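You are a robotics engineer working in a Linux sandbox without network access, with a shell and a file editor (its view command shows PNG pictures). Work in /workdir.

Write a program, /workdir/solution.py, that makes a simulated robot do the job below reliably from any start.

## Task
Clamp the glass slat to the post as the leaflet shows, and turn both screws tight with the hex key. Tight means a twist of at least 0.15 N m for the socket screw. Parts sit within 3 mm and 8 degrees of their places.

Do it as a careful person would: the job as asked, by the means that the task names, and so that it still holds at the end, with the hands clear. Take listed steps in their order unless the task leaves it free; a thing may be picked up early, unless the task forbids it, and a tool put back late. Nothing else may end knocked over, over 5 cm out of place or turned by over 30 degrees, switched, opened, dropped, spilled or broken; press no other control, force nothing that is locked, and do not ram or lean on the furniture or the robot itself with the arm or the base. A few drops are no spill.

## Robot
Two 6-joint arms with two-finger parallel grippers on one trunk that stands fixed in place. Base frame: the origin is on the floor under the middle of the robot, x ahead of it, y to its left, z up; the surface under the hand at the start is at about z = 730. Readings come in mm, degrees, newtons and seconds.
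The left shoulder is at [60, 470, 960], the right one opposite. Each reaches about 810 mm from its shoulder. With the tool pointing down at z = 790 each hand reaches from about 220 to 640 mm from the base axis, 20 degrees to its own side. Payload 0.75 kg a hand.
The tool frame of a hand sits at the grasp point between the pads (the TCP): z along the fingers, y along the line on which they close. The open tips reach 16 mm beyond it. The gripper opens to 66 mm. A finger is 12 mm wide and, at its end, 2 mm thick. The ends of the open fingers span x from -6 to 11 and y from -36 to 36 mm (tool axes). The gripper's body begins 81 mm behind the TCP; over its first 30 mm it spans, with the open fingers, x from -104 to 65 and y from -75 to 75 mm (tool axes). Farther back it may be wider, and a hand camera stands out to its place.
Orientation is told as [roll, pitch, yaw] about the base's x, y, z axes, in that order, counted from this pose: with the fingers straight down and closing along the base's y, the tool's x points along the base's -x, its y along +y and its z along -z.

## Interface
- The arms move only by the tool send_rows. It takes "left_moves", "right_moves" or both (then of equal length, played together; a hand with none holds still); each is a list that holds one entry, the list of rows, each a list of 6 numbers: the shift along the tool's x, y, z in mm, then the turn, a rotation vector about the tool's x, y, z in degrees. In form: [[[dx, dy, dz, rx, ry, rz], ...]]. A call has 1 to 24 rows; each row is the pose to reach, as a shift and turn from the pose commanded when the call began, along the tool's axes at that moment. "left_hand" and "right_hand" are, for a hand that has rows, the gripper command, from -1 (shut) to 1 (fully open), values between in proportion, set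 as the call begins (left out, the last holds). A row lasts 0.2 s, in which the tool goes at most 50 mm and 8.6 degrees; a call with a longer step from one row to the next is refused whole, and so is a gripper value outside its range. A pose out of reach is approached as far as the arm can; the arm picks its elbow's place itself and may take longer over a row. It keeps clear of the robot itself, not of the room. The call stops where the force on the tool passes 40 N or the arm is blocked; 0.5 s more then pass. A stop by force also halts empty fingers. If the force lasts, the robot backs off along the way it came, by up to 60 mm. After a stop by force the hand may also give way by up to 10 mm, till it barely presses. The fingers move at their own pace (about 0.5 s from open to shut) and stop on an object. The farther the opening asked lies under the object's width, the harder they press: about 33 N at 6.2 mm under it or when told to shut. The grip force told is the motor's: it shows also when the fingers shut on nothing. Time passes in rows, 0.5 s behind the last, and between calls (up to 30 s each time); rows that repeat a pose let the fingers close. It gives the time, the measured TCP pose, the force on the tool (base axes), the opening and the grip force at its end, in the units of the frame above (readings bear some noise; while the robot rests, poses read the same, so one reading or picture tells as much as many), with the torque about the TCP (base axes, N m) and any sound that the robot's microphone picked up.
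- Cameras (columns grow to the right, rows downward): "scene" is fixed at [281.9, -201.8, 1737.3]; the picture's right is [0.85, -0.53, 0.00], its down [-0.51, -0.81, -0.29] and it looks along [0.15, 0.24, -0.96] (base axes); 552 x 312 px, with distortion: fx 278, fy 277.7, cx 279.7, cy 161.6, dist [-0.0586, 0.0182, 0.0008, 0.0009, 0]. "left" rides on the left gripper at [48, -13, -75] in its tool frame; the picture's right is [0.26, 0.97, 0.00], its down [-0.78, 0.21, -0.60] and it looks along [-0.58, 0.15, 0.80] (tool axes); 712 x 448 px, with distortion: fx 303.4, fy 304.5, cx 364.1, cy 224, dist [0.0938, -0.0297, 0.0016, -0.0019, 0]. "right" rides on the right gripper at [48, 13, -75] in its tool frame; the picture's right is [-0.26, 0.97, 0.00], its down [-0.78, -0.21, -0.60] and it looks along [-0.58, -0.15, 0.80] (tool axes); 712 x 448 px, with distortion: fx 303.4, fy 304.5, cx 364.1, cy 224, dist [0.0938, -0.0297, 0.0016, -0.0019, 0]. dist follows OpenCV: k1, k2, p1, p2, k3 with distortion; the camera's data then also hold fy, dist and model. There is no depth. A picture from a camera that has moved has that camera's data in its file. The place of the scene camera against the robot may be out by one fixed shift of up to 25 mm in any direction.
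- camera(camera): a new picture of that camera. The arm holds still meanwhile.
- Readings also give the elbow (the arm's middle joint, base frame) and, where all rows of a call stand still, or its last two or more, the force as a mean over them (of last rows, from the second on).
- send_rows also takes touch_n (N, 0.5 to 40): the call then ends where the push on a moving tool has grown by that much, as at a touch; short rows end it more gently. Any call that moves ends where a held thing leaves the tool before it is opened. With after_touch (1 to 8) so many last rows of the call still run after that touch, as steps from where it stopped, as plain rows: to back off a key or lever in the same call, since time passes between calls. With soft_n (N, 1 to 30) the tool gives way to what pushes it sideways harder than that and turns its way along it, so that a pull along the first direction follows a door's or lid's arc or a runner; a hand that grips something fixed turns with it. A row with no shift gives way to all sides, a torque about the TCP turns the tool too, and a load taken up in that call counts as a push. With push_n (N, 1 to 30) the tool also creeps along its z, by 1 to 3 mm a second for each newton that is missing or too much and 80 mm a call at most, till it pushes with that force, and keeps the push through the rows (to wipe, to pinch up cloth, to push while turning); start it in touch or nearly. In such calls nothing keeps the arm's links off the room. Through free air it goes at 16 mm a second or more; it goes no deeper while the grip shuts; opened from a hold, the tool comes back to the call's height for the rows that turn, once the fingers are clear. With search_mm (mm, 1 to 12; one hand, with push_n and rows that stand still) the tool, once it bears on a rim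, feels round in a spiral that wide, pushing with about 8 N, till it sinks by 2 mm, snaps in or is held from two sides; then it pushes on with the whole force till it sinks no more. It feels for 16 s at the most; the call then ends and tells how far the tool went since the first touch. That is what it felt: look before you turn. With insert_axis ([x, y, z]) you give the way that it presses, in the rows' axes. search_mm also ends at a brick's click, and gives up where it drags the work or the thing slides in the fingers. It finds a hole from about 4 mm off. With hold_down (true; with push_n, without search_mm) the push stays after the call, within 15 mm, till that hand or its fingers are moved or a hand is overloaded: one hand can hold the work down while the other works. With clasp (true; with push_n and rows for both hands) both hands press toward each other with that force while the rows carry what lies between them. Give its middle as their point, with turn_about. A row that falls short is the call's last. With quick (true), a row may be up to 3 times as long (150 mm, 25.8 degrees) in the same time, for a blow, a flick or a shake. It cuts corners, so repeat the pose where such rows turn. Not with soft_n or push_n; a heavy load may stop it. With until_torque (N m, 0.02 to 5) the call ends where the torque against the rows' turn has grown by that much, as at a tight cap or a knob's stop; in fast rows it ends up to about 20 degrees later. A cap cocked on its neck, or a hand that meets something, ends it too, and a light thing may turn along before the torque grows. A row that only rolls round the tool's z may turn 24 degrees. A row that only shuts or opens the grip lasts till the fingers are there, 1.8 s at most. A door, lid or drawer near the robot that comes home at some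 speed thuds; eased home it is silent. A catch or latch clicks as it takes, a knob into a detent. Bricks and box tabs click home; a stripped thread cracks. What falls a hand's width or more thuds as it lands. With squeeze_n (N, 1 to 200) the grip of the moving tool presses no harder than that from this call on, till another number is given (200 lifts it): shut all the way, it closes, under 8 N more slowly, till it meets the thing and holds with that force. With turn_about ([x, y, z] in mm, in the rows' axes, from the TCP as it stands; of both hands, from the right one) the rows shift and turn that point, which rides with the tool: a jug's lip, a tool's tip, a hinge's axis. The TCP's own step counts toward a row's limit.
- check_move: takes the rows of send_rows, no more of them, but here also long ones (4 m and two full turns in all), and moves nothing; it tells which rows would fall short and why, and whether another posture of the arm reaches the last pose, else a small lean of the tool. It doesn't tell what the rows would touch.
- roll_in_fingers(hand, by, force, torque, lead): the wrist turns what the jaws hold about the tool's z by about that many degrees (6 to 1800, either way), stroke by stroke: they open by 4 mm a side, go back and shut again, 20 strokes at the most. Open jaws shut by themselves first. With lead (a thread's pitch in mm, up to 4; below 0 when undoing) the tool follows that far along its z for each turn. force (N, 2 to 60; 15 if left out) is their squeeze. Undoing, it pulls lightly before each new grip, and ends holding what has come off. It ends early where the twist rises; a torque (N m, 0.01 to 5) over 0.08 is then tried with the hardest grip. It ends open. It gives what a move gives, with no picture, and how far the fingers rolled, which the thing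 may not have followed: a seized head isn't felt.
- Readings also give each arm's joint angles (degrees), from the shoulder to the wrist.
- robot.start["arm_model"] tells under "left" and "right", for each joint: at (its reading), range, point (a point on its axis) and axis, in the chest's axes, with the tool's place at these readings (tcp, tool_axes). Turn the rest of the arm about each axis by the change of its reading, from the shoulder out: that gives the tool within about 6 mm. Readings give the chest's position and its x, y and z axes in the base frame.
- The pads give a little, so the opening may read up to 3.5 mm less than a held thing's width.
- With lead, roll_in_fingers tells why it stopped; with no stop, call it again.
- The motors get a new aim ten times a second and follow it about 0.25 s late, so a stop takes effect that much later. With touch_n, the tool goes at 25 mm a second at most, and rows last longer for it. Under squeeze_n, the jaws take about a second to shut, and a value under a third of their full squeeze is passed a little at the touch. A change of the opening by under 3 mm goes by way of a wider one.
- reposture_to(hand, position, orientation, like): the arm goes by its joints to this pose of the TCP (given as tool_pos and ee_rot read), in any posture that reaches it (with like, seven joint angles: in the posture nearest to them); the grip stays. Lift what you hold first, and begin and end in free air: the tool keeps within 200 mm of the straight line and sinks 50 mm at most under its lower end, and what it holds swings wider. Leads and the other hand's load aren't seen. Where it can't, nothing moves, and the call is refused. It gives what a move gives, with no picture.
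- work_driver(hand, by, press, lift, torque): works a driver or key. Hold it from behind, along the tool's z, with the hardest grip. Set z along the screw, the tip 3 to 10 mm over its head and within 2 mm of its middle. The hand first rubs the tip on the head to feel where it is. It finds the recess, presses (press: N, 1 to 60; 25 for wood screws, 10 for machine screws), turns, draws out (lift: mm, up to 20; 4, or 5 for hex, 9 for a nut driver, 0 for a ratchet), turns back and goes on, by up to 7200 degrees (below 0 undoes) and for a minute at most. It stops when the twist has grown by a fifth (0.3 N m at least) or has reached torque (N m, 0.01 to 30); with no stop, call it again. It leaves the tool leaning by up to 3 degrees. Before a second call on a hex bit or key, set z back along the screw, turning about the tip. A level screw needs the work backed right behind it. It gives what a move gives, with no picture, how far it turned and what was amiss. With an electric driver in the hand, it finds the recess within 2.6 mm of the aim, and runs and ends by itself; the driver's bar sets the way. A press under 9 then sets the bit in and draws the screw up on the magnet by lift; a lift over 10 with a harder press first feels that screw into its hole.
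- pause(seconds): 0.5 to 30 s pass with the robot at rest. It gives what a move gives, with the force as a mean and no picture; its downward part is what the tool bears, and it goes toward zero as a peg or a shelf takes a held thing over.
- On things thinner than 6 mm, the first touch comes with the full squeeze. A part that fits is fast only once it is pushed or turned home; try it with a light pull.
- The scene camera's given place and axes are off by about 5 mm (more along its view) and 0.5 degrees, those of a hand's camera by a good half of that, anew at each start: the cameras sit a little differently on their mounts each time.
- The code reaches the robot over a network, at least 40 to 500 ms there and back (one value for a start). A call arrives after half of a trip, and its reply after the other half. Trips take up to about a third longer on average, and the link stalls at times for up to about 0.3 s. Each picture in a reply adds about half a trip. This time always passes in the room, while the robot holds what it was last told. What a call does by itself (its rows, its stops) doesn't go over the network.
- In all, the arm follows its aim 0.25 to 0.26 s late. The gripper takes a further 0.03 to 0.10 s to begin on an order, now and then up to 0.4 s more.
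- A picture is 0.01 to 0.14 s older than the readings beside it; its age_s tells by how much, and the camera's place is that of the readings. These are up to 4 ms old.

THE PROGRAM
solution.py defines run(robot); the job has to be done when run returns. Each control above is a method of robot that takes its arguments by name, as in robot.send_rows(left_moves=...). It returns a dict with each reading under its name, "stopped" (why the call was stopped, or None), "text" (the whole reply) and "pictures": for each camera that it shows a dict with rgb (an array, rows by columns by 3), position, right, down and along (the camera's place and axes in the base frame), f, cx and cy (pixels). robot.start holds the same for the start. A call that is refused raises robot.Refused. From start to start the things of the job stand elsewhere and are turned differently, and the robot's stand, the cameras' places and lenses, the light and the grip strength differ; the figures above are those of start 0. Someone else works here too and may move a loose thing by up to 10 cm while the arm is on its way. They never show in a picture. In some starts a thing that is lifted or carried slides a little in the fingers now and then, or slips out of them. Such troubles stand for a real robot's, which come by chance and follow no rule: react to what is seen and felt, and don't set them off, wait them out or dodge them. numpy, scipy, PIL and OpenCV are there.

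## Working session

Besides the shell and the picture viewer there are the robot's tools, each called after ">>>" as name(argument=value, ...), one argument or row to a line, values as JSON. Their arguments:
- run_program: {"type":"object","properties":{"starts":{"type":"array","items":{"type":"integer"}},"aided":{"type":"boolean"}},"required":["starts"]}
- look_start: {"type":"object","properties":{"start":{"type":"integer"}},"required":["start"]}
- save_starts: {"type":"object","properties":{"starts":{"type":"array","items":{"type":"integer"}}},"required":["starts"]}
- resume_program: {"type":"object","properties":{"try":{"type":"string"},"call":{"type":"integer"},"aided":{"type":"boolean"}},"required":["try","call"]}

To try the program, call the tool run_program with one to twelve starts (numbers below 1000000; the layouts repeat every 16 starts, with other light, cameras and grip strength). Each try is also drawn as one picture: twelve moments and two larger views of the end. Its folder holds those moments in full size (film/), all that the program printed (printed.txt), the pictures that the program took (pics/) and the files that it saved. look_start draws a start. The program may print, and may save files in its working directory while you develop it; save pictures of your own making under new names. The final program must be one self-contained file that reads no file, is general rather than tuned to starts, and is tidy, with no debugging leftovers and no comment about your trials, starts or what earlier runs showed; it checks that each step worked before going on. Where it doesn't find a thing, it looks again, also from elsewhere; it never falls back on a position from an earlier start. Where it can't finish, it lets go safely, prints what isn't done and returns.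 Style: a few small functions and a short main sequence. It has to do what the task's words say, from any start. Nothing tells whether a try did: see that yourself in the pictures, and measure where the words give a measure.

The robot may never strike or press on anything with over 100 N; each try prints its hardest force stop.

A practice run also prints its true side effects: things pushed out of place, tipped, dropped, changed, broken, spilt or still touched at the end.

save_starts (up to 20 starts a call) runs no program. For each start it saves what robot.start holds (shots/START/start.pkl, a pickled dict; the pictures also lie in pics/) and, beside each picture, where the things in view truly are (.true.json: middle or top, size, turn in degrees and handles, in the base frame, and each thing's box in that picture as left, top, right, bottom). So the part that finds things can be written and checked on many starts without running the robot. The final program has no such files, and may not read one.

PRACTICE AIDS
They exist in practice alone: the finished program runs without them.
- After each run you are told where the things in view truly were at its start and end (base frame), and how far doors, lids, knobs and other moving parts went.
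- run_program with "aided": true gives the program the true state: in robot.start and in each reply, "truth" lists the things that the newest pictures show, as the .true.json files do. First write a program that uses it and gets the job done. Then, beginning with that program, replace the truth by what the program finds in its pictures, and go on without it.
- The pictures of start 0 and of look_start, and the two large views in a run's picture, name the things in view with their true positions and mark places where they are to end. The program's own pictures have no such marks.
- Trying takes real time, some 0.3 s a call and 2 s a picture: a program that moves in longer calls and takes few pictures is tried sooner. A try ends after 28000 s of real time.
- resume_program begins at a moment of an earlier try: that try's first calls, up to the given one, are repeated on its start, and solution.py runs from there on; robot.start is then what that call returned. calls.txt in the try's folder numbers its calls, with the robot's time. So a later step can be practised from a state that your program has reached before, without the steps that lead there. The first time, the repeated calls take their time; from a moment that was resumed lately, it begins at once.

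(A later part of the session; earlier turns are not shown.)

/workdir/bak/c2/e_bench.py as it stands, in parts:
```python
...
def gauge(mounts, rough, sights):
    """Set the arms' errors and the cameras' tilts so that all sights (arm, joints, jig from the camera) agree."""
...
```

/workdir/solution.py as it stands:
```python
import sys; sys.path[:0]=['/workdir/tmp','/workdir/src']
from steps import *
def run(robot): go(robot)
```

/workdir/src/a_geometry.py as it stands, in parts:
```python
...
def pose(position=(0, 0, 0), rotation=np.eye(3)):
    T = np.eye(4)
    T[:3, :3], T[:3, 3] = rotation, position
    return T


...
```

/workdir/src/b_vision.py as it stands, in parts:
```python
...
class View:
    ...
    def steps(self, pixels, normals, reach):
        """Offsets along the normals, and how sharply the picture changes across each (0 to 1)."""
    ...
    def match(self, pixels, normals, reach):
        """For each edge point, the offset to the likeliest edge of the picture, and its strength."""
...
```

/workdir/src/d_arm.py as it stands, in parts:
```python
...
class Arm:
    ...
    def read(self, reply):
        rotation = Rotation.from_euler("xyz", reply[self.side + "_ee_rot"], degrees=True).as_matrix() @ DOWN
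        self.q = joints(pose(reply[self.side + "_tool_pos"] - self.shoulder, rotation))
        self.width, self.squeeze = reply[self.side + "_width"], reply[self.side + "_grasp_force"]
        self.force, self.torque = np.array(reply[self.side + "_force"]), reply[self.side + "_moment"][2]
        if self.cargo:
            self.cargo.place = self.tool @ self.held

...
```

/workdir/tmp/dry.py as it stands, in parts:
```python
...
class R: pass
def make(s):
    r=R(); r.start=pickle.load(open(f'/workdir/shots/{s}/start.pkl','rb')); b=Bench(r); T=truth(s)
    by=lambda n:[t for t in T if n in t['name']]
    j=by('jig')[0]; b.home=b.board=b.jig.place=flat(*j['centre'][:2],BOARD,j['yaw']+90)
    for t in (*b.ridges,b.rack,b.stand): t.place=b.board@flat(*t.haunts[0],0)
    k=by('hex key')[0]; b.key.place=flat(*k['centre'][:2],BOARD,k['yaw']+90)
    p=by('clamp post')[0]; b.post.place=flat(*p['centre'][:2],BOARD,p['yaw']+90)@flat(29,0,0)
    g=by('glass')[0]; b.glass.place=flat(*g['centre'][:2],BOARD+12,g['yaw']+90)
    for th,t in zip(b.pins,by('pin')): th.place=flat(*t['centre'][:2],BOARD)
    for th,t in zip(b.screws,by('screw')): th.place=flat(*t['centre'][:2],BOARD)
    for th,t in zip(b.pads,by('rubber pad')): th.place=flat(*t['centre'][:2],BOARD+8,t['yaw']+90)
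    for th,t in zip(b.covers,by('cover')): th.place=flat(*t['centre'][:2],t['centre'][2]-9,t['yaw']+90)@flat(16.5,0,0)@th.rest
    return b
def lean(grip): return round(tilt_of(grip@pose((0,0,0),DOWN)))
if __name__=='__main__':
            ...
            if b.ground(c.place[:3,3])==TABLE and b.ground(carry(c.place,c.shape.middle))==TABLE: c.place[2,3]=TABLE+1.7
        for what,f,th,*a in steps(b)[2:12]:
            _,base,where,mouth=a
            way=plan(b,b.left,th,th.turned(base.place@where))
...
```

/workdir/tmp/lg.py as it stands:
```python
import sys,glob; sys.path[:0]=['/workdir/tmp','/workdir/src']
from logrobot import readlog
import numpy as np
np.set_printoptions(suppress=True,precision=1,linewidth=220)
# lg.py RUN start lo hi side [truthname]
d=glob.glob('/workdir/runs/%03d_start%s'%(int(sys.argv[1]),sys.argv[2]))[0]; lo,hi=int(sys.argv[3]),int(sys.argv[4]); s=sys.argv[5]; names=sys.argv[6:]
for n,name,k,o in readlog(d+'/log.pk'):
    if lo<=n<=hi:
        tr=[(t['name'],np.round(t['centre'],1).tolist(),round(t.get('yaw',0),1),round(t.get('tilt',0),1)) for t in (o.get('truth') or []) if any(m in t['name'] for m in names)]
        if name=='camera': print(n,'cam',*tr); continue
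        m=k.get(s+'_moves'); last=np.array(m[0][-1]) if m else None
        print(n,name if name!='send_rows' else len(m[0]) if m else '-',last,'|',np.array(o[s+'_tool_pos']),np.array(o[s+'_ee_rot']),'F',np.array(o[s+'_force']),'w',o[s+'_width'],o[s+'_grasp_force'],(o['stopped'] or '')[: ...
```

```bash
cd /workdir; python3 - <<'E'
import re
s=open('tmp/dry.py').read()
s=s.replace("    return b\ndef lean","    b.gauge=R(); b.gauge.jigs=[b.home]; b.gauge.look_round=lambda *a:0; b.surveyed=True\n    return b\ndef lean")
open('tmp/dry.py','w').write(s)
E
cat > tmp/build.py <<'E'
"""Concatenate src/a..i into one self-contained file without the debugging lines."""
import glob,re,sys,ast
out=[]
for f in sorted(glob.glob('/workdir/src/[a-z]_*.py')):
    lines=[l for l in open(f).read().split('\n') if '#DBG' not in l and not re.match(r'from [a-z]_\w+ import \*',l)]
    out.append('\n'.join(lines).strip('\n'))
text='\n\n\n'.join(out)+'\n'
ast.parse(text)
open(sys.argv[1] if sys.argv[1:] else '/workdir/solution.py','w').write(text)
print(len(text.split('\n')),'lines; longest',max(map(len,text.split('\n'))))
E
python3 tmp/build.py tmp/built.py; (python3 tmp/dry.py 0 1 2 3 4 5 6 7 & python3 tmp/dry.py 8 9 10 11 12 13 14 15 > tmp/o2.txt; wait; cat tmp/o2.txt)
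```

```text
1578 lines; longest 146Traceback (most recent call last):
  File "/workdir/tmp/dry.py", line 40, in <module>
    _,base,where,mouth=a
    ^^^^^^^^^^^^^^^^^^
ValueError: not enough values to unpack (expected 4, got 2)
Traceback (most recent call last):
  File "/workdir/tmp/dry.py", line 40, in <module>
    _,base,where,mouth=a
    ^^^^^^^^^^^^^^^^^^
ValueError: not enough values to unpack (expected 4, got 2)
```

```bash
cd /workdir; cat tmp/logrobot.py tmp/d.sh tmp/views.py; cat solution.py; ls runs | tail -12
```

```text
import pickle,cv2,numpy as np,io,os,devtools
class Log:
    """dev wrapper: counts calls, streams replies to log.pk (pictures as png)"""
    def __init__(s,robot,first=0):
        s._r=robot; s.start=robot.start; s.Refused=robot.Refused; s.calls=first; s.f=open('log.pk','wb'); s.truth={}; s.put('start',{},robot.start)
        devtools.ON[0]=True; devtools.ROBOT[0]=s
    def put(s,name,k,o):
        o=dict(o)
        if o.get('pictures'): o['pictures']={c:{**p,'rgb':cv2.imencode('.jpg',np.ascontiguousarray(p['rgb']),[1,97,cv2.IMWRITE_JPEG_SAMPLING_FACTOR,cv2.IMWRITE_JPEG_SAMPLING_FACTOR_444])[1]} for c,p in o['pictures'].items()}
        pickle.dump((s.calls,name,k,o),s.f); s.f.flush()
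    def __getattr__(s,name):
        if name.startswith('__'): raise AttributeError(name)
        f=getattr(s._r,name)
        def call(**k):
            o=f(**k); s.calls+=1; s.put(name,k,o); s.last=o
            if name=='send_rows' and (o['stopped'] or 'push_n' in k or 'short by' in o['text']) or name not in('send_rows','camera'): devtools.dbg('  !',name,o['stopped'],'|',' '.join(l for l in o['text'].split('\n') if not l.startswith(('left_','right_','chest','time','truth','left joints','right joints','stops so far','stopped in')))[:600])
            return o
        return call
    def save(s,name,state):
        class P(pickle.Pickler):
            def persistent_id(_,o): return 'robot' if o is s else None
        P(open(f'state_{s.calls:04d}_{name}.pkl','wb')).dump(state)
    def load(s,path):
        class U(pickle.Unpickler):
            def persistent_load(_,i): return s
        return U(open(path,'rb')).load()
def readlog(path):
    f=open(path,'rb')
    while True:
        try: n,name,k,o=pickle.load(f)
        except EOFError: return
        for p in (o.get('pictures') or {}).values(): p['rgb']=cv2.imdecode(p['rgb'],1)
        yield n,name,k,o
#!/bin/bash
# d.sh RUN START [from] [to] : dbg lines
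f=$(printf "/workdir/runs/%03d_start%s/dbg.txt" $1 $2)
awk -v lo=${3:-0} -v hi=${4:-99999} '{ if (match($0,/^\[[0-9]+\]/)) n=substr($0,2,RLENGTH-2)+0; if (n>=lo && n<=hi) print }' $f | sed 's/array//g; s/  */ /g; s/\[ /[/g; s/ \]/]/g; s/the force on the tool passed its limit/FORCE/; s/(the readings are from after the stop); the commanded pose is now the measured one//' | cut -c1-${W:-420}
import sys,glob,pickle; sys.path[:0]=['/workdir/tmp','/workdir/src']
from steps import *
from logrobot import readlog
from dev import draw,save
class Fake:
    def camera(s,camera): return s.o
def bench_of(state):
    f=Fake()
    class U(pickle.Unpickler):
        def persistent_load(_,i): return f
    b=U(open(glob.glob('/workdir/runs/'+state+'.pkl')[0],'rb')).load(); refresh(b); return b,f
def views(run,start,state,calls=None):
    "yield n, arm, view, truth for the pictures of a run"
    b,f=bench_of(state)
    for a in b.arms: a.cargo=None
    for n,name,k,o in readlog('/workdir/runs/%03d_start%s/log.pk'%(run,start)):
        if name=='camera' and k['camera']!='scene' and (calls is None or n in calls):
            a=b.left if k['camera']=='left' else b.right; f.o=o; yield n,b,a,a.look(),o.get('truth')
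        elif 'left_tool_pos' in o and 'left_moment' in o:
            for a in b.arms: a.read(o)
import sys; sys.path[:0]=['/workdir/tmp','/workdir/src']
from steps import *
def run(robot): go(robot)
036_start0
037_start0
038_start0
039_start0
040_start1
040_start12
040_start15
040_start2
040_start3
040_start4
040_start6
040_start9
```

```bash
cd /workdir; sed -i 's/steps(b)\[2:12\]:/steps(b)[2:10]:/' tmp/dry.py; python3 - <<'E'
s=open('/workdir/tmp/dry.py').read()
s=s.replace("for what,f,th,*a in steps(b)[2:10]:\n            _,base,where,mouth=a","for what,f,th,*a in steps(b)[2:12]:\n            _,base,where,mouth=a if len(a)==4 else (0,a[1],pose(),20)")
open('/workdir/tmp/dry.py','w').write(s)
E
(python3 tmp/dry.py 0 1 2 3 4 5 6 7 & python3 tmp/dry.py 8 9 10 11 12 13 14 15 > tmp/o2.txt; wait; cat tmp/o2.txt)
```

```text
0 l:0 r:0 jig[502. 365.] pad:16 key l:0 r:0 jig[533.  10.] 1.5
1 l:0 r:0 jig[502. 365.] cover:8 key l:0 r:0 jig[533. -40.] 1.5
2 l:0 r:0 jig[502. 365.] key l:0 r:0 jig[533. -40.] 1.7
3 l:0 r:0 jig[502. 365.] take(l,cover,[740. 285.],lean 28 w44) ->[346. 243.] take(l,cover,[471. 750.],lean 0 w44) ->[292. 718.] key l:0 r:0 jig[583.  10.] 7.6
4 l:10 r:0 jig[502. 365.] cover:16 key l:0 r:0 jig[583. -90.] 1.5
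5 l:0 r:10 jig[502. 365.] key l:0 r:0 jig[583.  10.] 1.6
6 l:0 r:10 jig[502. 365.] cover:8 key l:0 r:0 jig[583.  60.] 1.6
7 l:0 r:0 jig[502. 365.] key l:0 r:0 jig[533. -40.] 1.7
8 l:0 r:0 jig[502. 365.] pin:8 pin:8 key l:0 r:0 jig[583.  10.] 1.5
9 l:0 r:0 jig[502. 365.] pin:8 take(l,cover,[715. 246.],lean 40 w44) ->[320. 269.] key l:0 r:0 jig[583. -40.] 4.1
10 l:0 r:20 jig[502. 365.] pin:8 key l:0 r:0 jig[533. -40.] 1.5
11 l:0 r:0 jig[502. 365.] cover:8 key l:0 r:0 jig[583. -90.] 1.7
12 l:0 r:0 jig[502. 365.] pin:8 take(l,cover,[700. 209.],lean 40 w44) ->[352. 298.] cover:24 key l:0 r:0 jig[583. -90.] 4.2
13 l:0 r:0 jig[502. 365.] cover:8 cover:24 key l:0 r:0 jig[583. -40.] 1.6
14 l:0 r:0 jig[502. 365.] key l:0 r:0 jig[583.  10.] 1.7
15 l:0 r:0 jig[502. 365.] pin:8 cover:8 key l:0 r:0 jig[ 533. -140.] 1.9
```

>>> run_program(
  starts=[17,18,20,28],
  aided=true,
)

```text
start 17: the program ran to its end; ended at 1205 s after 581 calls; force stops 0; side effects: none; picture: runs/041_start17/film.png
truly, at the start (base frame, mm): clamp post middle [352.0, -40.0, 762.0], turned -90.0 degrees; glass slat middle [408.0, 175.0, 758.0], turned 0.0 degrees; safety pin middle [267.0, -338.0, 754.0], turned 43.0 degrees; rubber pad middle [338.0, 275.0, 753.0], turned -90.0 degrees; clamp cover middle [504.0, 357.0, 751.0], turned 106.0 degrees; safety pin middle [404.0, -254.0, 754.0], turned 76.0 degrees; rubber pad middle [408.0, 275.0, 753.0], turned -90.0 degrees; clamp cover middle [615.0, 308.0, 751.0], turned 69.0 degrees; socket screw middle [423.0, -225.0, 759.0], turned -92.0 degrees; socket screw middle [313.0, -332.0, 759.0], turned -79.0 degrees; hex key middle [523.0, -290.0, 796.0], turned -90.0 degrees; cream job board middle [463.0, -40.0,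 758.0], turned -90.0 degrees; clamping jig middle [533.0, -40.0, 759.0], turned -90.0 degrees
truly, at the end (base frame, mm): clamp post middle [517.0, 351.0, 780.0], turned -90.0 degrees; glass slat middle [469.0, 349.0, 780.0], turned -90.0 degrees; clamp cover middle [497.0, 412.0, 790.0], turned -90.0 degrees; clamp cover middle [497.0, 289.0, 790.0], turned -88.0 degrees; socket screw middle [256.0, 73.0, 747.0], turned 12.0 degrees; cloth middle [552.0, -611.0, 741.0]; clamping jig middle [501.0, 351.0, 759.0], turned -90.0 degrees; cream job board middle [430.0, 353.0, 758.0], turned -90.0 degrees

start 18: the program ran to its end; ended at 1551 s after 817 calls; force stops 0; side effects: none; picture: runs/041_start18/film.png
truly, at the start (base frame, mm): clamp post middle [335.0, -53.0, 762.0], turned 103.0 degrees; glass slat middle [408.0, 175.0, 758.0], turned 0.0 degrees; safety pin middle [422.0, -233.0, 754.0], turned -81.0 degrees; rubber pad middle [338.0, 275.0, 753.0], turned -90.0 degrees; clamp cover middle [506.0, 291.0, 751.0], turned -131.0 degrees; safety pin middle [368.0, -375.0, 754.0], turned -53.0 degrees; rubber pad middle [408.0, 275.0, 753.0], turned -90.0 degrees; clamp cover middle [625.0, 214.0, 751.0], turned 171.0 degrees; socket screw middle [465.0, -270.0, 759.0], turned 153.0 degrees; socket screw middle [293.0, -419.0, 759.0], turned 77.0 degrees; hex key middle [523.0, -290.0, 796.0], turned -90.0 degrees; cream job board middle [463.0, -40.0, 758.0], turned -90.0 degrees; clamping jig middle [533.0, -40.0, 759.0], turned -90.0 degrees
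truly, at the end (base frame, mm): clamp post middle [501.0, 331.0, 788.0], turned -92.0 degrees; glass slat middle [453.0, 334.0, 787.0], turned -92.0 degrees; clamp cover middle [483.0, 396.0, 793.0], turned -92.0 degrees; clamp cover middle [477.0, 273.0, 802.0], turned -94.0 degrees; clamping jig middle [494.0, 353.0, 759.0], turned -91.0 degrees; cloth middle [552.0, -611.0, 741.0]; cream job board middle [425.0, 357.0, 758.0], turned -91.0 degrees

start 20: the program ran to its end; ended at 220 s after 123 calls; force stops 0; side effects: none; picture: runs/041_start20/film.png
truly, at the start (base frame, mm): clamp post middle [383.0, -74.0, 762.0], turned -100.0 degrees; glass slat middle [458.0, 125.0, 758.0], turned 0.0 degrees; rubber pad middle [388.0, 225.0, 753.0], turned -90.0 degrees; clamp cover middle [522.0, 218.0, 752.0], turned -99.0 degrees; safety pin middle [416.0, -264.0, 754.0], turned 46.0 degrees; rubber pad middle [458.0, 225.0, 753.0], turned -90.0 degrees; clamp cover middle [659.0, 297.0, 751.0], turned 52.0 degrees; hex key middle [573.0, -340.0, 796.0], turned -90.0 degrees; cream job board middle [513.0, -90.0, 758.0], turned -90.0 degrees; clamping jig middle [583.0, -90.0, 759.0], turned -90.0 degrees
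truly, at the end (base frame, mm): clamp post middle [383.0, -74.0, 762.0], turned -100.0 degrees; glass slat middle [458.0, 125.0, 758.0], turned 0.0 degrees; rubber pad middle [388.0, 225.0, 753.0], turned -90.0 degrees; clamp cover middle [522.0, 218.0, 752.0], turned -99.0 degrees; rubber pad middle [458.0, 225.0, 753.0], turned -90.0 degrees; clamp cover middle [659.0, 297.0, 751.0], turned 52.0 degrees; clamping jig middle [583.0, -90.0, 759.0], turned -90.0 degrees; cream job board middle [513.0, -90.0, 758.0], turned -90.0 degrees; leaflet middle [866.0, -108.0, 863.0], turned -83.0 degrees

start 28: the program ran to its end; ended at 791 s after 440 calls; force stops 0; side effects: none; picture: runs/041_start28/film.png
truly, at the start (base frame, mm): clamp post middle [413.0, -38.0, 762.0], turned 86.0 degrees; glass slat middle [458.0, 125.0, 758.0], turned 0.0 degrees; safety pin middle [333.0, -111.0, 754.0], turned -5.0 degrees; rubber pad middle [388.0, 225.0, 753.0], turned -90.0 degrees; clamp cover middle [716.0, 206.0, 749.0], turned 80.0 degrees; safety pin middle [397.0, -442.0, 754.0], turned 96.0 degrees; rubber pad middle [458.0, 225.0, 753.0], turned -90.0 degrees; clamp cover middle [685.0, 304.0, 751.0], turned 63.0 degrees; socket screw middle [467.0, -417.0, 759.0], turned 28.0 degrees; socket screw middle [364.0, -306.0, 759.0], turned -176.0 degrees; cream job board middle [513.0, -90.0, 758.0], turned -90.0 degrees; hex key middle [573.0, -340.0, 796.0], turned -90.0 degrees; clamping jig middle [583.0, -90.0, 759.0], turned -90.0 degrees
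truly, at the end (base frame, mm): clamp post middle [506.0, 367.0, 780.0], turned -89.0 degrees; glass slat middle [457.0, 368.0, 780.0], turned -89.0 degrees; clamp cover middle [755.0, 130.0, 739.0], turned 98.0 degrees; rubber pad middle [473.0, 305.0, 773.0], turned -89.0 degrees; clamp cover middle [487.0, 305.0, 790.0], turned -88.0 degrees; socket screw middle [387.0, 59.0, 747.0], turned 144.0 degrees; socket screw middle [271.0, 168.0, 747.0], turned -175.0 degrees; leaflet middle [869.0, -127.0, 863.0], turned -79.0 degrees; hex key middle [482.0, 121.0, 796.0], turned -89.0 degrees; cream job board middle [418.0, 368.0, 758.0], turned -89.0 degrees; clamping jig middle [490.0, 367.0, 759.0], turned -89.0 degrees
```

```bash
cd /workdir; python3 tmp/st.py 41; for s in 17 18 20 28; do echo == $s; grep -E "MISHAP|CRASH|slid|regaug|  !" runs/041_start$s/dbg.txt | grep -v "] slide" | cut -c1-260; done
```

```text
## 17 found@108: | slid@158: | post@185:g79 h78!/80 h86/71 f =-1.1 ok77(-0,1,-0) | pin1@215:g75 h68/76 h71/63 ff =0.1 ok88(1,0,0) | pins@268: <218 the pin is not where it was>g61 h71/69 h73/64 ffff =-1.1 ok87(1,-0,0) | pad1@296:g89 h87/81 h80/78 ff =0.4 ok82(-1,1,1) | pads@326:g92 h87/78 h81/78 fff =0.3 ok79(-1,0,-1) | glass@363:g70 h74/77 h75/73 ff =2.2 ok53(2,-1,0) | cover1@395:g73 h75/76 h75/71 ff =-0.5 ok81(-0,1,-2) | covers@424:g74 h73/76 h74/74 f =-1.0 ok83(1,-0,-2) | screw1@494:g81 h79/80 h59/82 ff =0.3 t1.3 t1.4 t2.0 ok64(-0,0,-0)rrrr |  <496 the screw is not where it was> <581 d d_arm.Trouble: the screw is not to be found>
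== 17
[145] slid [ 0.55 10.3   0.14  0.02  0.   -0.01]
[158] regauged [-0.46  0.25  0.    0.   -0.    0.24] [-1.57  0.06  0.    0.    0.    0.29] [-0.82  0.07  0.02  2.72 -0.74 -3.22 -1.39 -3.73 -1.01]
[158] MARK slid
[218] MISHAP the pin is not where it was
[496] MISHAP the screw is not where it was
[581] CRASH steps.py 26, in go g_handle.py 250, in persist f_things.py 232, in find d_arm.Trouble: the screw is not to be found
== 18
[111]   ! send_rows stopped in row 7 (right hand): the held thing left the tool; the commanded pose is now the measured one | 
[128] slid [-22.03 214.85  -0.18  -0.02   0.03   0.18]
[164] slid [ 1.2  15.01 -0.32 -0.03  0.05 -0.55]
[198] slid [-0.55  0.79 -0.5  -0.04  0.07  0.59]
[211] regauged [-0.36  0.25  0.    0.   -0.   -0.05] [-0.03  0.03  0.    0.    0.    0.02] [ 0.19  0.07 -0.45 -0.14 -0.21 -2.22  3.53 -4.49 -1.72]
[211] MARK slid
[597]   ! send_rows stopped in row 10 (left hand): the torque grew by the amount asked; the commanded pose is now the measured one | 
[713] MISHAP the screw is not in its hole
[817] CRASH steps.py 26, in go i_job.py 179, in tighten_all g_handle.py 250, in persist f_things.py 232, in find d_arm.Trouble: the screw is not to be found
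== 20
[93] MISHAP in the slide
[101] slid [-75.36 453.4   -0.05   0.01   0.    -0.21]
[104] MISHAP in the slide
[112] slid [-75.43 453.49  -0.09   0.02  -0.    -0.23]
[115] MISHAP in the slide
[123] slid [-75.33 453.43  -0.17   0.03  -0.    -0.2 ]
[123] CRASH steps.py 26, in go h_board.py 120, in bring_near h_board.py 110, in slide_board d_arm.Trouble: the board does not slide
== 28
[163]   ! send_rows stopped in row 1 (left hand): the held thing left the tool; the commanded pose is now the measured one | 
[163] MISHAP in recovery
[174] slid [ -8.47 271.76  -0.17  -0.03   0.02   2.05]
[213] slid [-0.01  5.18 -0.33 -0.04  0.05 -0.43]
[227] regauged [-0.17  0.23  0.   -0.    0.   -0.26] [ 1.21 -0.12  0.    0.    0.   -0.24] [ 0.27 -0.41  0.01 -4.01 -3.26 -1.07  0.25 -1.52 -2.33]
[227] MARK slid
[440] CRASH steps.py 26, in go g_handle.py 251, in persist i_job.py 64, in fit_part g_handle.py 273, in relocate d_arm.Trouble: no grip serves to move the coverTraceback (most recent call last):
  File "/workdir/tmp/st.py", line 14, in <module>
    last[w[2]]=float(w[3])
               ~~~~~^^^^^^
ValueError: could not convert string to float: 'stand'
```

```bash
cd /workdir; sed -i 's/        elif k==.refit.:/        elif k=="refit":\n            if w[3]=="stand": w.pop(3)/' tmp/st.py; python3 tmp/st.py 41 18 20 28; cat tmp/tr.py; for s in 17 28; do python3 tmp/tr.py 41 $s 0 240 screw; done
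```

```text
## 18 found@85: | slid@211: | post@240:g87 h74/75 h80/70 ff =0.6 ok84(1,-0,0) | pin1@269:g66 h74/74 h78/73 ff =-1.1 ok87(1,-0,0) | pins@302:g80 h62/67 h71/68 ffff =-1.7 ok82(-0,0,0) | pad1@331:g90 h88/79 h82/80 ff =-0.0 ok81(-1,1,1) | pads@361:g90 h89/74 h84/76 ff =-0.2 ok81(-0,-0,0) | glass@385:g77 h77/74 h75/71 f =0.2 ok86(0,-0,-0) | cover1@416:g69 h69/79 h73/76 f =-0.8 ok80(-0,1,-1) | covers@440:g74 h74/67 h77/75 f =-1.0 ok78(1,-0,-1) | screw1@502:g79 h74/78 h56!/85 f =-0.3 t5.7 ok69(-0,0,-0)rrrr | screws@565:g80 h82/69 h65/68 ff =0.8 t2.5 ok63(0,0,0)rrrr | g59 h63!/94 h67/94 fffff T0.32 h39!/24 h37/17 fff h38/26 h36/15 fff h27/24 h31/23 ff h31/71 h35/73 f =-11.6 ok47(-1,-4,0) <713 the screw is not in its hole> <817 d d_arm.Trouble: the screw is not to be found>
## 20 found@91: |  <93 in the slide> <104 in the slide> <115 in the slide> <123 board d_arm.Trouble: the board does not slide>
## 28 found@129: | slid@227: <163 in recovery> | post@256:g87 h82/72 h82/65 ff =1.7 ok85(-1,-0,0) | pin1@284:g67 h77/72 h79/65 ff =-0.5 ok76(1,0,0) | pins@312:g67 h63/68 h73/54 ff =0.6 ok87(0,0,0) | pad1@343:g88 h84/77 h80/68 ffff =0.4 ok75(-1,0,0) | pads@373:g89 h85/70 h74/53 ff =0.8 ok74(-1,0,-0) | glass@395:g67 h75/70 h74/71 f =-0.2 ok80(-0,2,-0) | cover1@435:g77 h76/76 h72/81 f =-0.4 ok77(0,1,-2) |  <440 arm.Trouble: no grip serves to move the cover>
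import sys,glob; sys.path[:0]=['/workdir/tmp','/workdir/src']
from logrobot import readlog
# tr.py RUN start lo hi names : truth, printed only when it changes
d=glob.glob('/workdir/runs/%03d_start%s'%(int(sys.argv[1]),sys.argv[2]))[0]; lo,hi=int(sys.argv[3]),int(sys.argv[4]); names=sys.argv[5:]; seen=set()
for n,name,k,o in readlog(d+'/log.pk'):
    if lo<=n<=hi:
        new=[s for s in ('%s %s y%s t%s'%(t['name'].split()[-1],','.join('%g'%v for v in t['centre']),'%g'%t.get('yaw',0),'%g'%t.get('tilt',0)) for t in (o.get('truth') or []) if 'centre' in t and (not names or any(m in t['name'] for m in names))) if s not in seen]
        seen.update(new)
        if new: print(n,' | '.join(new))
0 screw 423,-225,759 y-92 t0 | screw 313,-332,759 y-79 t0
127 screw 312,-304,759 y-79 t0
128 screw 308,-243,759 y-79 t0
129 screw 299,-140,759 y-79 t0
130 screw 290,-48,759 y-80 t4
131 screw 290,-39,759 y-81 t7
132 screw 255,56,747 y11 t83
133 screw 256,73,747 y12 t83
149 screw 391,168,759 y-92 t0
0 screw 467,-417,759 y28 t0 | screw 364,-306,759 y-176 t0
157 screw 434,-418,759 y28 t0 | screw 332,-307,759 y-177 t0
158 screw 399,-418,759 y27 t0 | screw 297,-306,759 y-177 t0
159 screw 377,-418,759 y26 t0 | screw 277,-304,759 y-178 t0
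160 screw 376,-392,759 y27 t0 | screw 276,-278,759 y-178 t0
161 screw 377,-334,759 y27 t0 | screw 276,-220,759 y-178 t0
162 screw 378,-227,759 y27 t1 | screw 277,-113,759 y-178 t2
163 screw 386,-205,747 y143 t83 | screw 276,-90,747 y-178 t82
164 screw 386,-204,747 y141 t83
187 screw 386,-205,747 y141 t83
198 screw 385,-184,747 y142 t83 | screw 275,-69,747 y-178 t82
199 screw 384,-123,747 y142 t83 | screw 273,-9,747 y-177 t82
200 screw 387,-23,747 y143 t83 | screw 273,89,747 y-176 t82
201 screw 385,38,747 y144 t83 | screw 270,149,747 y-176 t82
202 screw 387,58,747 y144 t83 | screw 271,168,747 y-175 t82
205 screw 387,59,747 y144 t83
```

```bash
cd /workdir; W=260 tmp/d.sh 41 17 108 146; echo; W=260 tmp/d.sh 41 20 85 105
```

```text
[108] close 0.72 (([487.8 , 350.84, 742.06]), -164, 7)
[108] MARK found
[110] refit ridge 0.83 [3.84 -0.3 0. 0.26]
[112] refit ridge 0.84 [-0.97 -0.78 -0.01 0.07]
[114] reach ridge [0. 0.33 0.28 -0.05 0.34 0.02]
[117] width 35.9 36
[119] refit rack 0.69 [-2.15 -0.68 0.01 0.27]
[121] refit rack 0.45 [0.09 0.03 0. 0.47]
[123] reach rack [-0.18 -0.09 -0.79 -0.01 0.11 -0.21]
[126] width 28.0 28
[126] slide [-34. 400.59 0.] [-32.79 400.16 0.] [([-0.83, 9.97, -3.]), ([-1.08, 12.96, 0.])] [35.9, 28.0] [([-1.3, 2.1, 9.4]), ([-0.1, 1.5, 7.5])]
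[127] slide [-30.96 370.68 0.] [-31.57 370.9 -0.] [([-0.31, 7.33, -8.4]), ([-2.03, 15.97, 2.04])] [35.9, 28.0] [([14.3, -15.4, -4.]), ([-8.5, -16.1, 5.4])]
[128] slide [-25.07 308. 0.] [-27.9 309.02 -0.] [([0.16, 6.46, -11.04]), ([-2.81, 13.84, 1.44])] [35.9, 28.0] [([11.8, -9. , 0.6]), ([-6.7, -18.7, 1.])]
[129] slide [-15.15 202.9 0.] [-18.52 204.1 -0.] [([0.81, 8.45, -12.9]), ([-2.67, 11.39, 0.12])] [35.9, 27.7] [([12.3, -7.8, 1.9]), ([-6.1, -22.3, -0.2])]
[131] slide [-10.24 102.59 0.] [-8.96 102.14 0.] [([-0.95, 11.36, -5.04]), ([-2.61, 12.68, 0.12])] [35.9, 28.1] [([-4.4, -14.5, 18.1]), ([-4.6, -23.4, 2.])]
[132] slide [-3.11 18.81 0.] [0.29 17.6 -0.] [([-1.68, 11.34, -4.56]), ([-1.33, 10.65, -0.66])] [35.9, 28.1] [([-4.3, -15.4, 5.8]), ([-6.6, -25.5, 0.7])]
[133] slide [0.37 -0.87 0.] [-1.1 -0.34 -0.] [([-1.67, 13.38, -4.08]), ([-1.78, 7.89, -0.12])] [35.9, 27.9] [([0.8, -12.6, 5.8]), ([-8.5, -28.9, 2.9])]
[135] open 61.7 [1.5 1. -0.8] [527. 668.01 755.8]
[136] off [-1.19 -1.59 -4.75 -0.35 0.33 -0.01]
[138] open 53.9 [-5.2 -13.1 6.4] [313.29 46.06 759.76]
[139] off [-5.57 -2.09 -3.62 -0.56 0.29 0.69]
[143] refit jig 0.89 [-1.96 -11.57 -0.11 -0.27]
[145] refit jig 0.84 [1.06 0.45 -0.03 0.14]
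[145] slid [0.55 10.3 0.14 0.02 0. -0.01]

[85] close 0.67 (([643.65, 302.61, 745.64]), 142, 7)
[87] find cover 0 0.25 [651.12 257.54 743.95]
[89] find cover 1 0.66 [653.39 309.59 743.1]
[91] close 0.5 (([655.84, 316.38, 743.17]), 179, 7)
[91] MARK found
[93] refit ridge 0.0 [-6.73 4.44 -0. -8.81]
[93] MISHAP in the slide
[95] open 66.1 [-1.2 -0.2 2.5] [506.44 222.46 795.81]
[96] off [-4.11 2.45 -7.4 0.88 0.83 -0.05]
[99] refit jig 0.84 [-0.23 -0.1 0.02 -0.06]
[101] refit jig 0.82 [-0.03 -0.06 0.03 0.02]
[101] slid [-75.36 453.4 -0.05 0.01 0. -0.21]
[104] refit ridge 0.0 [-6.41 4.62 -0. -6.28]
[104] MISHAP in the slide
```

```bash
cd /workdir; python3 tmp/tr.py 41 18 565 640 post screw key jig | cut -c1-250; W=200 tmp/d.sh 41 18 575 625; grep cpu runs/041_*/dbg.txt
```

```text
565 post 510,352,780 y-91 t0 | screw 505,291,792 y99 t0 | screw 507,414,792 y8 t0 | jig 494,353,759 y-91 t0 | key 482,104,796 y-91 t3
571 key 481,104,796 y-91 t3
574 key 482,103,858 y-91 t3
575 key 482,105,885 y-91 t3
576 key 495,208,893 y20 t3
577 key 509,287,896 y104 t3
579 key 505,291,872 y104 t3
581 key 506,291,865 y104 t3
582 key 506,291,862 y104 t3
583 key 506,291,862 y105 t3
586 key 506,291,862 y108 t2
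587 key 506,291,862 y105 t2
588 key 506,291,862 y104 t2
590 key 505,291,862 y-84 t2
591 key 506,292,861 y-171 t1
592 key 506,292,879 y-170 t1
593 key 508,292,882 y104 t1
594 key 507,292,870 y105 t2
595 key 505,293,862 y105 t1
596 key 505,292,860 y105 t1
597 key 505,291,857 y41 t1
599 key 505,291,857 y38 t0
600 key 505,291,857 y36 t0
601 key 505,291,857 y34 t0
603 post 510,353,785 y-91 t3 | key 505,293,864 y35 t0
604 post 506,331,815 y-96 t17 | key 502,287,909 y34 t9
605 post 499,331,788 y-91 t4 | key 521,400,914 y117 t31
606 screw 497,394,795 y8 t4
607 key 518,401,892 y119 t30
609 key 518,401,886 y119 t30
610 key 517,401,876 y120 t29
611 key 516,401,872 y120 t29
612 key 497,433,871 y-71 t30
613 key 521,425,869 y-158 t28
614 key 522,424,887 y-158 t28
615 key 516,400,890 y119 t29
617 key 520,400,887 y119 t30
618 key 517,400,886 y119 t30
620 key 516,400,877 y120 t29
621 key 515,400,875 y120 t29
622 key 497,432,874 y-71 t30
623 key 521,424,873 y-157 t28
624 key 522,424,890 y-158 t28
625 key 517,400,894 y118 t29
626 key 518,400,885 y119 t30
627 key 518,401,880 y120 t29
629 key 499,433,875 y-70 t30
630 key 522,424,874 y-157 t29
631 key 522,424,891 y-157 t29
632 key 516,400,895 y119 t29
633 key 516,400,926 y119 t29
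634 key 517,400,916 y118 t30
636 key 518,401,892 y119 t29
638 key 518,400,885 y119 t29
639 key 516,399,877 y119 t29
640 key 516,399,873 y119 t29
[578] hold key 0.58 0.63 17.3 [-0.06 0.09 0.98 0. 0.07 -0.02]
[578] refit post 0.94 [-2.52 1.69 -0.01 -0.23]
[580] hold key 0.67 0.67 17.3 [0.03 0.19 -0.01 0. -0. 0.06]
[580] refit post 0.94 [-0.17 0.1 -0.01 -0.11]
[581] hover [0.45 -0.38 0.44 -0.09 -0.09 0.1]
[582] feel 2.2 [-0.04 -0.17 0.55 -0.17 -0.21 -0.01] [-6.6 2.3 8.5]
[583] feel 3.2 [-0.41 -0.02 1.24 0.03 -0.17 -0.5] [-5.2 2.3 8.2]
[585] feel 4.4 [-0.32 -0.57 2.25 -0.05 -0.29 0.29] [1.8 -0.4 12.]
[588] feel 0 [0.51 -0.05 3.76 0.01 -0.58 -0.11] [0.9 -0.4 13.3]
[594] hover [-0.72 -0.29 -0.88 0.24 0.28 -0.7]
[595] feel 2.2 [0.77 -0.74 5.16 -0.1 -0.51 -0.61] [-2.4 2. 5.8]
[597] ! send_rows stopped in row 10 (left hand): the torque grew by the amount asked; the commanded pose is now the measured one | 
[599] t -57.01 0.58 0.11 17.4
[600] t -54.49 1.57 0.26 17.4
[601] t -51.51 2.09 0.32 17.4
[606] hold key 0.18 0.39 17.1 [-0.23 0.16 16.47 0. 0. 0.51]
[606] refit post 0.24 [-0.44 0.1 -0. 0.47]
[608] hold key 0.37 0.37 17.1 [0.05 0.02 -0.01 0. -0. 0.09]
[608] refit post 0.17 [0.33 -0.07 -0. -0.58]
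[609] hover [0.27 -0.48 -0.14 0. -0.07 0.02]
[610] feel 2.2 [2.87 -0.7 7.99 -0.15 -1.29 0.] [-2.5 0.6 0.2]
[619] hover [1.28 -0.14 -0.35 -0.13 -0.03 0.21]
[620] feel 2.2 [3.59 0.79 6.18 -0.01 -1.1 -0.09] [-6.7 0.8 -1.]
runs/041_start17/dbg.txt:[581] cpu 131.89
runs/041_start18/dbg.txt:[817] cpu 201.66
runs/041_start20/dbg.txt:[123] cpu 44.39
runs/041_start28/dbg.txt:[440] cpu 125.28
```

```bash
cd /workdir; python3 tmp/tr.py 41 28 0 230 cover | cut -c1-200; W=200 tmp/d.sh 41 28 156 175; python3 tmp/tr.py 41 17 150 230 pin; W=200 tmp/d.sh 41 17 215 228; ls runs/041_start20/ | tail -30 | tr '\n' ' '
```

```text
0 cover 716,206,749 y80 t30 | cover 685,304,751 y63 t7
94 cover 755,130,739 y98 t7
157 cover 657,301,751 y63 t7
158 cover 630,298,751 y62 t7
159 cover 621,295,751 y61 t7
160 cover 620,320,751 y61 t7
161 cover 620,377,751 y61 t7
162 cover 619,485,751 y61 t7
163 cover 619,489,751 y61 t7
198 cover 618,508,751 y61 t7
199 cover 613,570,751 y62 t7
200 cover 604,674,751 y62 t7
201 cover 595,737,751 y63 t7
202 cover 593,758,751 y63 t7
[156] width 28.2 28
[156] slide [-85.62 0. 0.] [-85.62 0. 0.] [([-10., 0., -3.]), ([-13., 0., 0.])] [36.2, 28.2] [([-8.8, 5.1, 15.1]), ([6.6, 0.4, -4.])]
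[157] slide [-53.75 0.86 0.] [-52.1 0.48 0.] [([-6.49, 0.52, -5.28]), ([-13.29, 0.29, -1.2])] [36.1, 27.8] [([19.9, -5.8, 1.2]), ([21.3, 1.6, 0.])]
[158] slide [-23.33 0.88 -0.] [-16.94 -0.6 0.] [([-5.54, 0.85, -8.1]), ([-14.4 , -0.18, -0.36])] [36.1, 27.9] [([20.9, -7.7, 0.3]), ([21.5, 3. , 3.4])]
[159] slide [-3.89 0.86 0.] [5.56 -1.33 -0.] [([-4.17, 1.37, -9.96]), ([-14.77, -0.98, 0.06])] [36.1, 27.9] [([21.9, -8.7, 1.9]), ([19.6, 6.8, 2.7])]
[159] slide [-6.61 463.3 0.] [8.3 459.98 -0.] [([0.02, 10. , -3.]), ([0.02, 13. , 0.])] [36.1, 27.9] [([21.9, -8.7, 1.9]), ([19.6, 6.8, 2.7])]
[160] slide [-5.84 435.73 0.] [8.82 432.47 -0.] [([0.2 , 8.16, -5.88]), ([0.69, 17.79, 2.94])] [36.1, 27.9] [([9.4, -18. , 0.2]), ([-8.9, -14.9, 6.9])]
[161] slide [-7.03 376.53 0.] [7.18 373.37 -0.] [([-1.01, 9.19, -6.84]), ([0.45, 17.78, 3.54])] [36.1, 27.9] [([9.6, -13.4, 3.4]), ([-7.9, -21.5, 3.])]
[162] slide [-6.15 270.69 0.] [4.71 268.27 -0.] [([-1.7 , 5.02, -7.92]), ([0.2 , 21.39, 0.06])] [27.2, 27.9] [([8.3, -18.8, 3.2]), ([-5.6, -14.1, -3.8])]
[163] ! send_rows stopped in row 1 (left hand): the held thing left the tool; the commanded pose is now the measured one | 
[163] MISHAP in recovery
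[165] open 8.1 [-1. -0.3 0.7] [449.25 405.51 758.98]
[166] off [-4.53 0.91 -6.03 0.12 0.74 0.19]
[168] open 54.3 [0.8 0.9 2.7] [300.31 -223.42 760.57]
[169] off [-0.87 8.53 2.34 1.64 -0.62 0.26]
[172] refit jig 0.87 [7.62 0.55 0.06 -0.96]
[174] refit jig 0.84 [0.13 -0.61 0.1 -0.1]
[174] slid [-8.47 271.76 -0.17 -0.03 0.02 2.05]
150 pin 236,54,754 y44 t0 | pin 372,139,754 y76 t0 | jig 500,351,759 y-90 t0
194 pin 370,139,754 y76 t0
197 pin 370,138,781 y77 t0
198 pin 371,137,818 y76 t0
199 pin 482,293,812 y152 t0
201 pin 483,288,790 y151 t0
203 pin 482,291,785 y151 t0
204 pin 485,290,785 y151 t1
206 pin 485,290,785 y151 t0
207 pin 482,290,779 y151 t0
208 pin 482,289,777 y151 t1
209 pin 482,290,776 y151 t1
211 pin 483,290,775 y151 t1
213 pin 483,290,775 y151 t0
[215] refit post 0.79 [-0.4 -0.34 -0.2 0.03]
[215] refit pin 0.88 [1.09 0.05 0. 0.07]
[215] fitted pin [1.09 0.05 0. 0. 0. 0.07]
[215] MARK pin1
[218] refit pin 0.0 [-2.01 0.93 -0. -0.02]
[218] MISHAP the pin is not where it was
[220] open 52.1 [0.9 0. 0.4] [485.84 141.96 813.15]
[221] off [-3.57 -1.71 -10.1 0.63 0.83 -0.49]
[223] refit pin 0.0 [0.89 -1.97 -0. -0.02]
[225] find pin 0 0.7 [550.42 118.92 760.]
[227] close 0.0 None
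v0050.jpg v0052.jpg v0054.jpg v0056.jpg v0058.jpg v0060.jpg v0062.jpg v0064.jpg v0066.jpg v0068.jpg v0071.jpg v0073.jpg v0075.jpg v0077.jpg v0079.jpg v0081.jpg v0083.jpg v0085.jpg v0087.jpg v0089.jpg v0091.jpg v0093.jpg v0099.jpg v0101.jpg v0104.jpg v0110.jpg v0112.jpg v0115.jpg v0121.jpg v0123.jpg 
```

```bash
cd /workdir; grep -E "find pin|find cover|close" runs/041_start17/dbg.txt | sed -n '5,14p' | cut -c1-150; echo; W=150 tmp/d.sh 41 28 84 129 | head -30; cat tmp/vs.py | head -20; python3 tmp/vs.py 41 20 85,91,93,104 2 >/dev/null; python3 tmp/lg.py 41 18 596 604 left | cut -c1-250
```

```text
[46] find pin 0 0.84 [ 406.61 -252.29  742.  ]
[48]   close 0.81 (array([ 403.27, -253.01,  742.  ]), 0, 0)
[50] find pin 0 0.18 [ 410.31 -255.27  742.  ]
[52] find pin 1 0.72 [ 509.81 -273.54  742.  ]
[54]   close 0.0 None
[56] find pin 2 0.86 [ 406.99 -253.67  742.  ]
[58]   close 0.0 None
[60] find pin 3 0.27 [ 398.16 -256.42  742.  ]
[62] find pin 4 0.85 [ 407.34 -250.9   742.  ]
[64]   close 0.0 None

[85] close 0.84 (([396.49, 215.18, 750.38]), 0, 0)
[87] find cover 0 0.65 [680.33 298.1 743.7]
[89] close 0.62 (([682.04, 297.43, 744.69]), 153, 7)
[91] find cover 0 0.31 [695.59 198.42 743.79]
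[93] find cover 1 0.39 [718.85 212.96 743.58]
[95] close 0.19 (([698.77, 235.44, 743.67]), 0, 7)
[97] find cover 2 0.36 [498.05 218.8 747.24]
[99] find cover 3 0.22 [669.02 295.51 743.33]
[101] find cover 4 0.31 [477.97 48.56 743.76]
[103] find cover 5 0.28 [673.52 258.45 743.52]
[105] find cover 6 0.42 [463.17 222.16 746.02]
[107] close 0.33 (([394.7 , 217.12, 744.22]), -167, 7)
[109] find cover 7 0.4 [686.9 244.37 742.56]
[109] close 0 None
[111] find cover 8 0.21 [727.64 133.04 743.77]
[113] find cover 9 0.49 [467.45 214.36 742.93]
[115] close 0.28 (([468.74, 212.58, 741.61]), 180, 7)
[117] find cover 10 0.24 [719.33 109.35 743.71]
[119] find cover 11 0.46 [467.9 211.02 743.59]
[121] close 0.33 (([466. , 216.12, 743.98]), -22, 7)
[124] find cover 12 0.65 [674.64 261.76 743.4]
[124] close 0 None
[127] find cover 13 0.4 [397.16 216.8 744.44]
[129] close 0.29 (([465.32, 220.71, 745.35]), 25, 7)
[129] MARK found
import sys,glob,cv2,numpy as np
# vs.py RUN start list cols [x0 y0 x1 y1] [scale]
d=glob.glob('/workdir/runs/%03d_start%s'%(int(sys.argv[1]),sys.argv[2]))[0]; idx=sys.argv[3].split(','); cols=int(sys.argv[4])
c=[2*int(x) for x in sys.argv[5:9]] or [0,0,1424,896]; k=float(sys.argv[9]) if len(sys.argv)>9 else min(1,1600/cols/(c[2]-c[0]))
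ims=[]
for i in idx:
    f=sorted(glob.glob(f'{d}/v*{i}*.jpg'))[0]; im=cv2.resize(cv2.imread(f)[c[1]:c[3],c[0]:c[2]],None,fx=k,fy=k,interpolation=cv2.INTER_AREA); cv2.putText(im,f.split('/')[-1][1:-4],(4,16),0,.55,(0,0,255),2); ims.append(im)
h,w=ims[0].shape[:2]; W=np.zeros((h*((len(ims)+cols-1)//cols),w*cols,3),np.uint8)
for j,i in enumerate(ims): W[j//cols*h:j//cols*h+i.shape[0],j%cols*w:j%cols*w+i.shape[1]]=i[:h,:w]
cv2.imwrite('/workdir/tmp/a.png',W)
596 4 [-0.2  0.3  3.4 -0.3 -0.2  0. ] | [505.9 293.  904.8] [  0.7  -0.6 102.5] F [-1.6  1.3  9.7] w 17.3 19.6 
597 24 [   0.     0.     0.    -0.     0.  -170.4] | [505.4 291.8 900.9] [ 1.1  0.6 38.1] F [1.6 0.7 0.6] w 17.4 20.1 stopped in row 10 (left hand):
598 4 [ 0.3  0.5  5.  -0.5  0.3  0. ] | [505.5 291.9 900.9] [ 1.1  0.5 38.2] F [ 3.  -1.3  6.3] w 17.4 19.9 
599 2 [ 0.   0.   0.   0.  -0.   3.5] | [505.2 291.9 900.9] [ 1.2  0.6 35.1] F [ 2.7 -1.   6.3] w 17.4 19.4 
600 2 [ 0.   0.   0.   0.  -0.   3.5] | [505.1 291.5 900.8] [ 1.   0.8 32.7] F [ 0.7 -1.   3.7] w 17.4 19.9 
601 2 [ 0.   0.   0.   0.  -0.   3.5] | [505.  291.3 900.7] [ 1.   0.9 29.7] F [ 2.2 -1.7  4.4] w 17.4 20.0 
602 1 [ 0.   0.   0.  -0.   0.  -3.1] | [505.1 291.4 900.7] [ 1.   0.7 30.8] F [ 2.1 -0.7  5.4] w 17.2 20.0 
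603 5 [ -1.9  -3.3 -45.7   2.9  -2.2  -0.4] | [504.7 293.6 908.3] [ 1.8  1.2 31.7] F [  0.9   1.3 -16. ] w 17.2 20.0 
604 4 [  0.8   1.3 -45.    0.   -0.   -0. ] | [504.5 293.  954.3] [ 1.6  1.2 31.6] F [  0.9  -0.1 -15.8] w 17.4 20.0 
```

View /workdir/tmp/a.png

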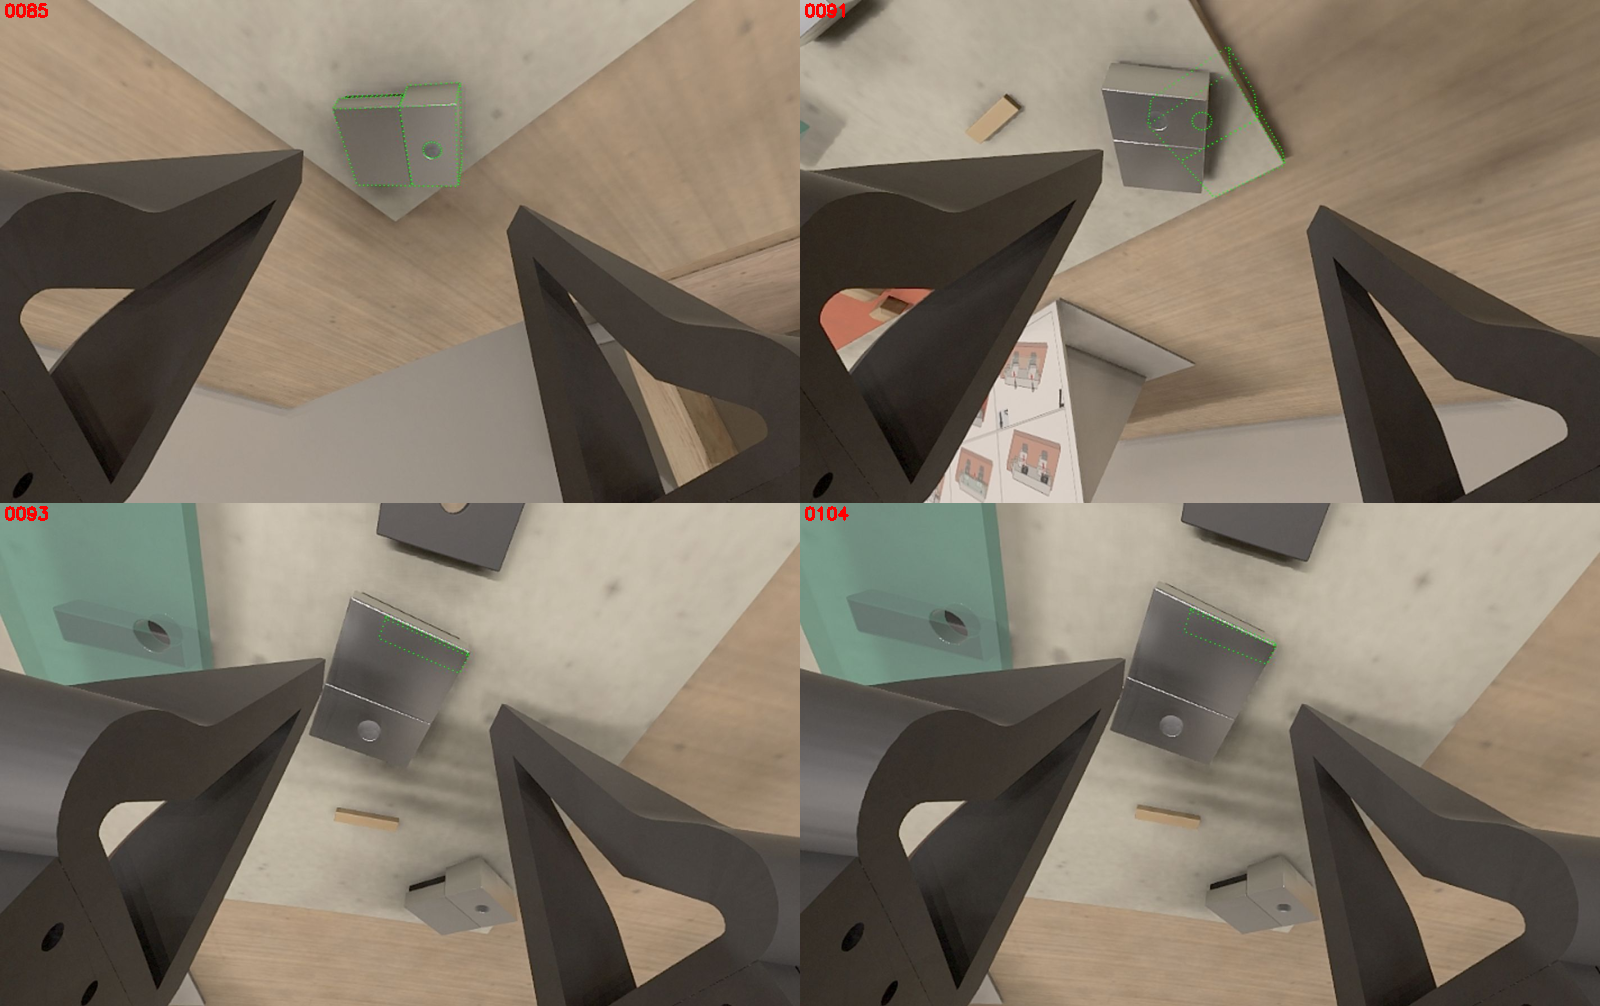

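```bash
cd /workdir; for d in runs/040_* runs/041_*; do f=$(ls $d/v*.jpg | head -1); l=$(ls $d/v*.jpg | tail -1); echo $d $(stat -c %y $f | cut -c12-19) $(stat -c %y $l | cut -c12-19) $(basename $l) $(stat -c %y $d/film.png | cut -c12-19); done; nproc; tail -3 runs/041_start18/calls.txt; ls runs/041_start18 | grep -v '^v0' | tr '\n' ' '; df -h /workdir | tail -1
```

```text
runs/040_start1 21:24:51 21:46:39 v0438.jpg 00:00:00
runs/040_start12 21:24:43 22:10:12 v0861.jpg 00:00:00
runs/040_start15 21:24:51 21:53:56 v0545.jpg 00:00:00
runs/040_start2 21:24:08 21:27:28 v0085.jpg 00:00:00
runs/040_start3 21:24:07 21:46:57 v0381.jpg 00:00:00
runs/040_start4 21:24:42 21:54:38 v0554.jpg 00:00:00
runs/040_start6 21:24:08 22:00:35 v0631.jpg 00:00:00
runs/040_start9 21:24:00 21:50:34 v0514.jpg 00:00:00
runs/041_start17 23:00:11 23:29:22 v0581.jpg 00:00:00
runs/041_start18 23:00:09 23:40:40 v0817.jpg 00:00:00
runs/041_start20 23:00:08 23:04:16 v0123.jpg 00:00:00
runs/041_start28 23:00:10 23:19:44 v0440.jpg 00:00:00
2
815 1544.1 s camera
816 1550.8 s send_rows
817 1550.9 s camera
calls.txt dbg.txt film film.png log.pk pics printed.txt solution.py state_0085_found.pkl state_0211_slid.pkl state_0240_post.pkl state_0269_pin1.pkl state_0302_pins.pkl state_0331_pad1.pkl state_0361_pads.pkl state_0385_glass.pkl state_0416_cover1.pkl state_0440_covers.pkl state_0502_screw1.pkl state_0565_screws.pkl /dev/vda        252G  3.3G   78G   5% /
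```

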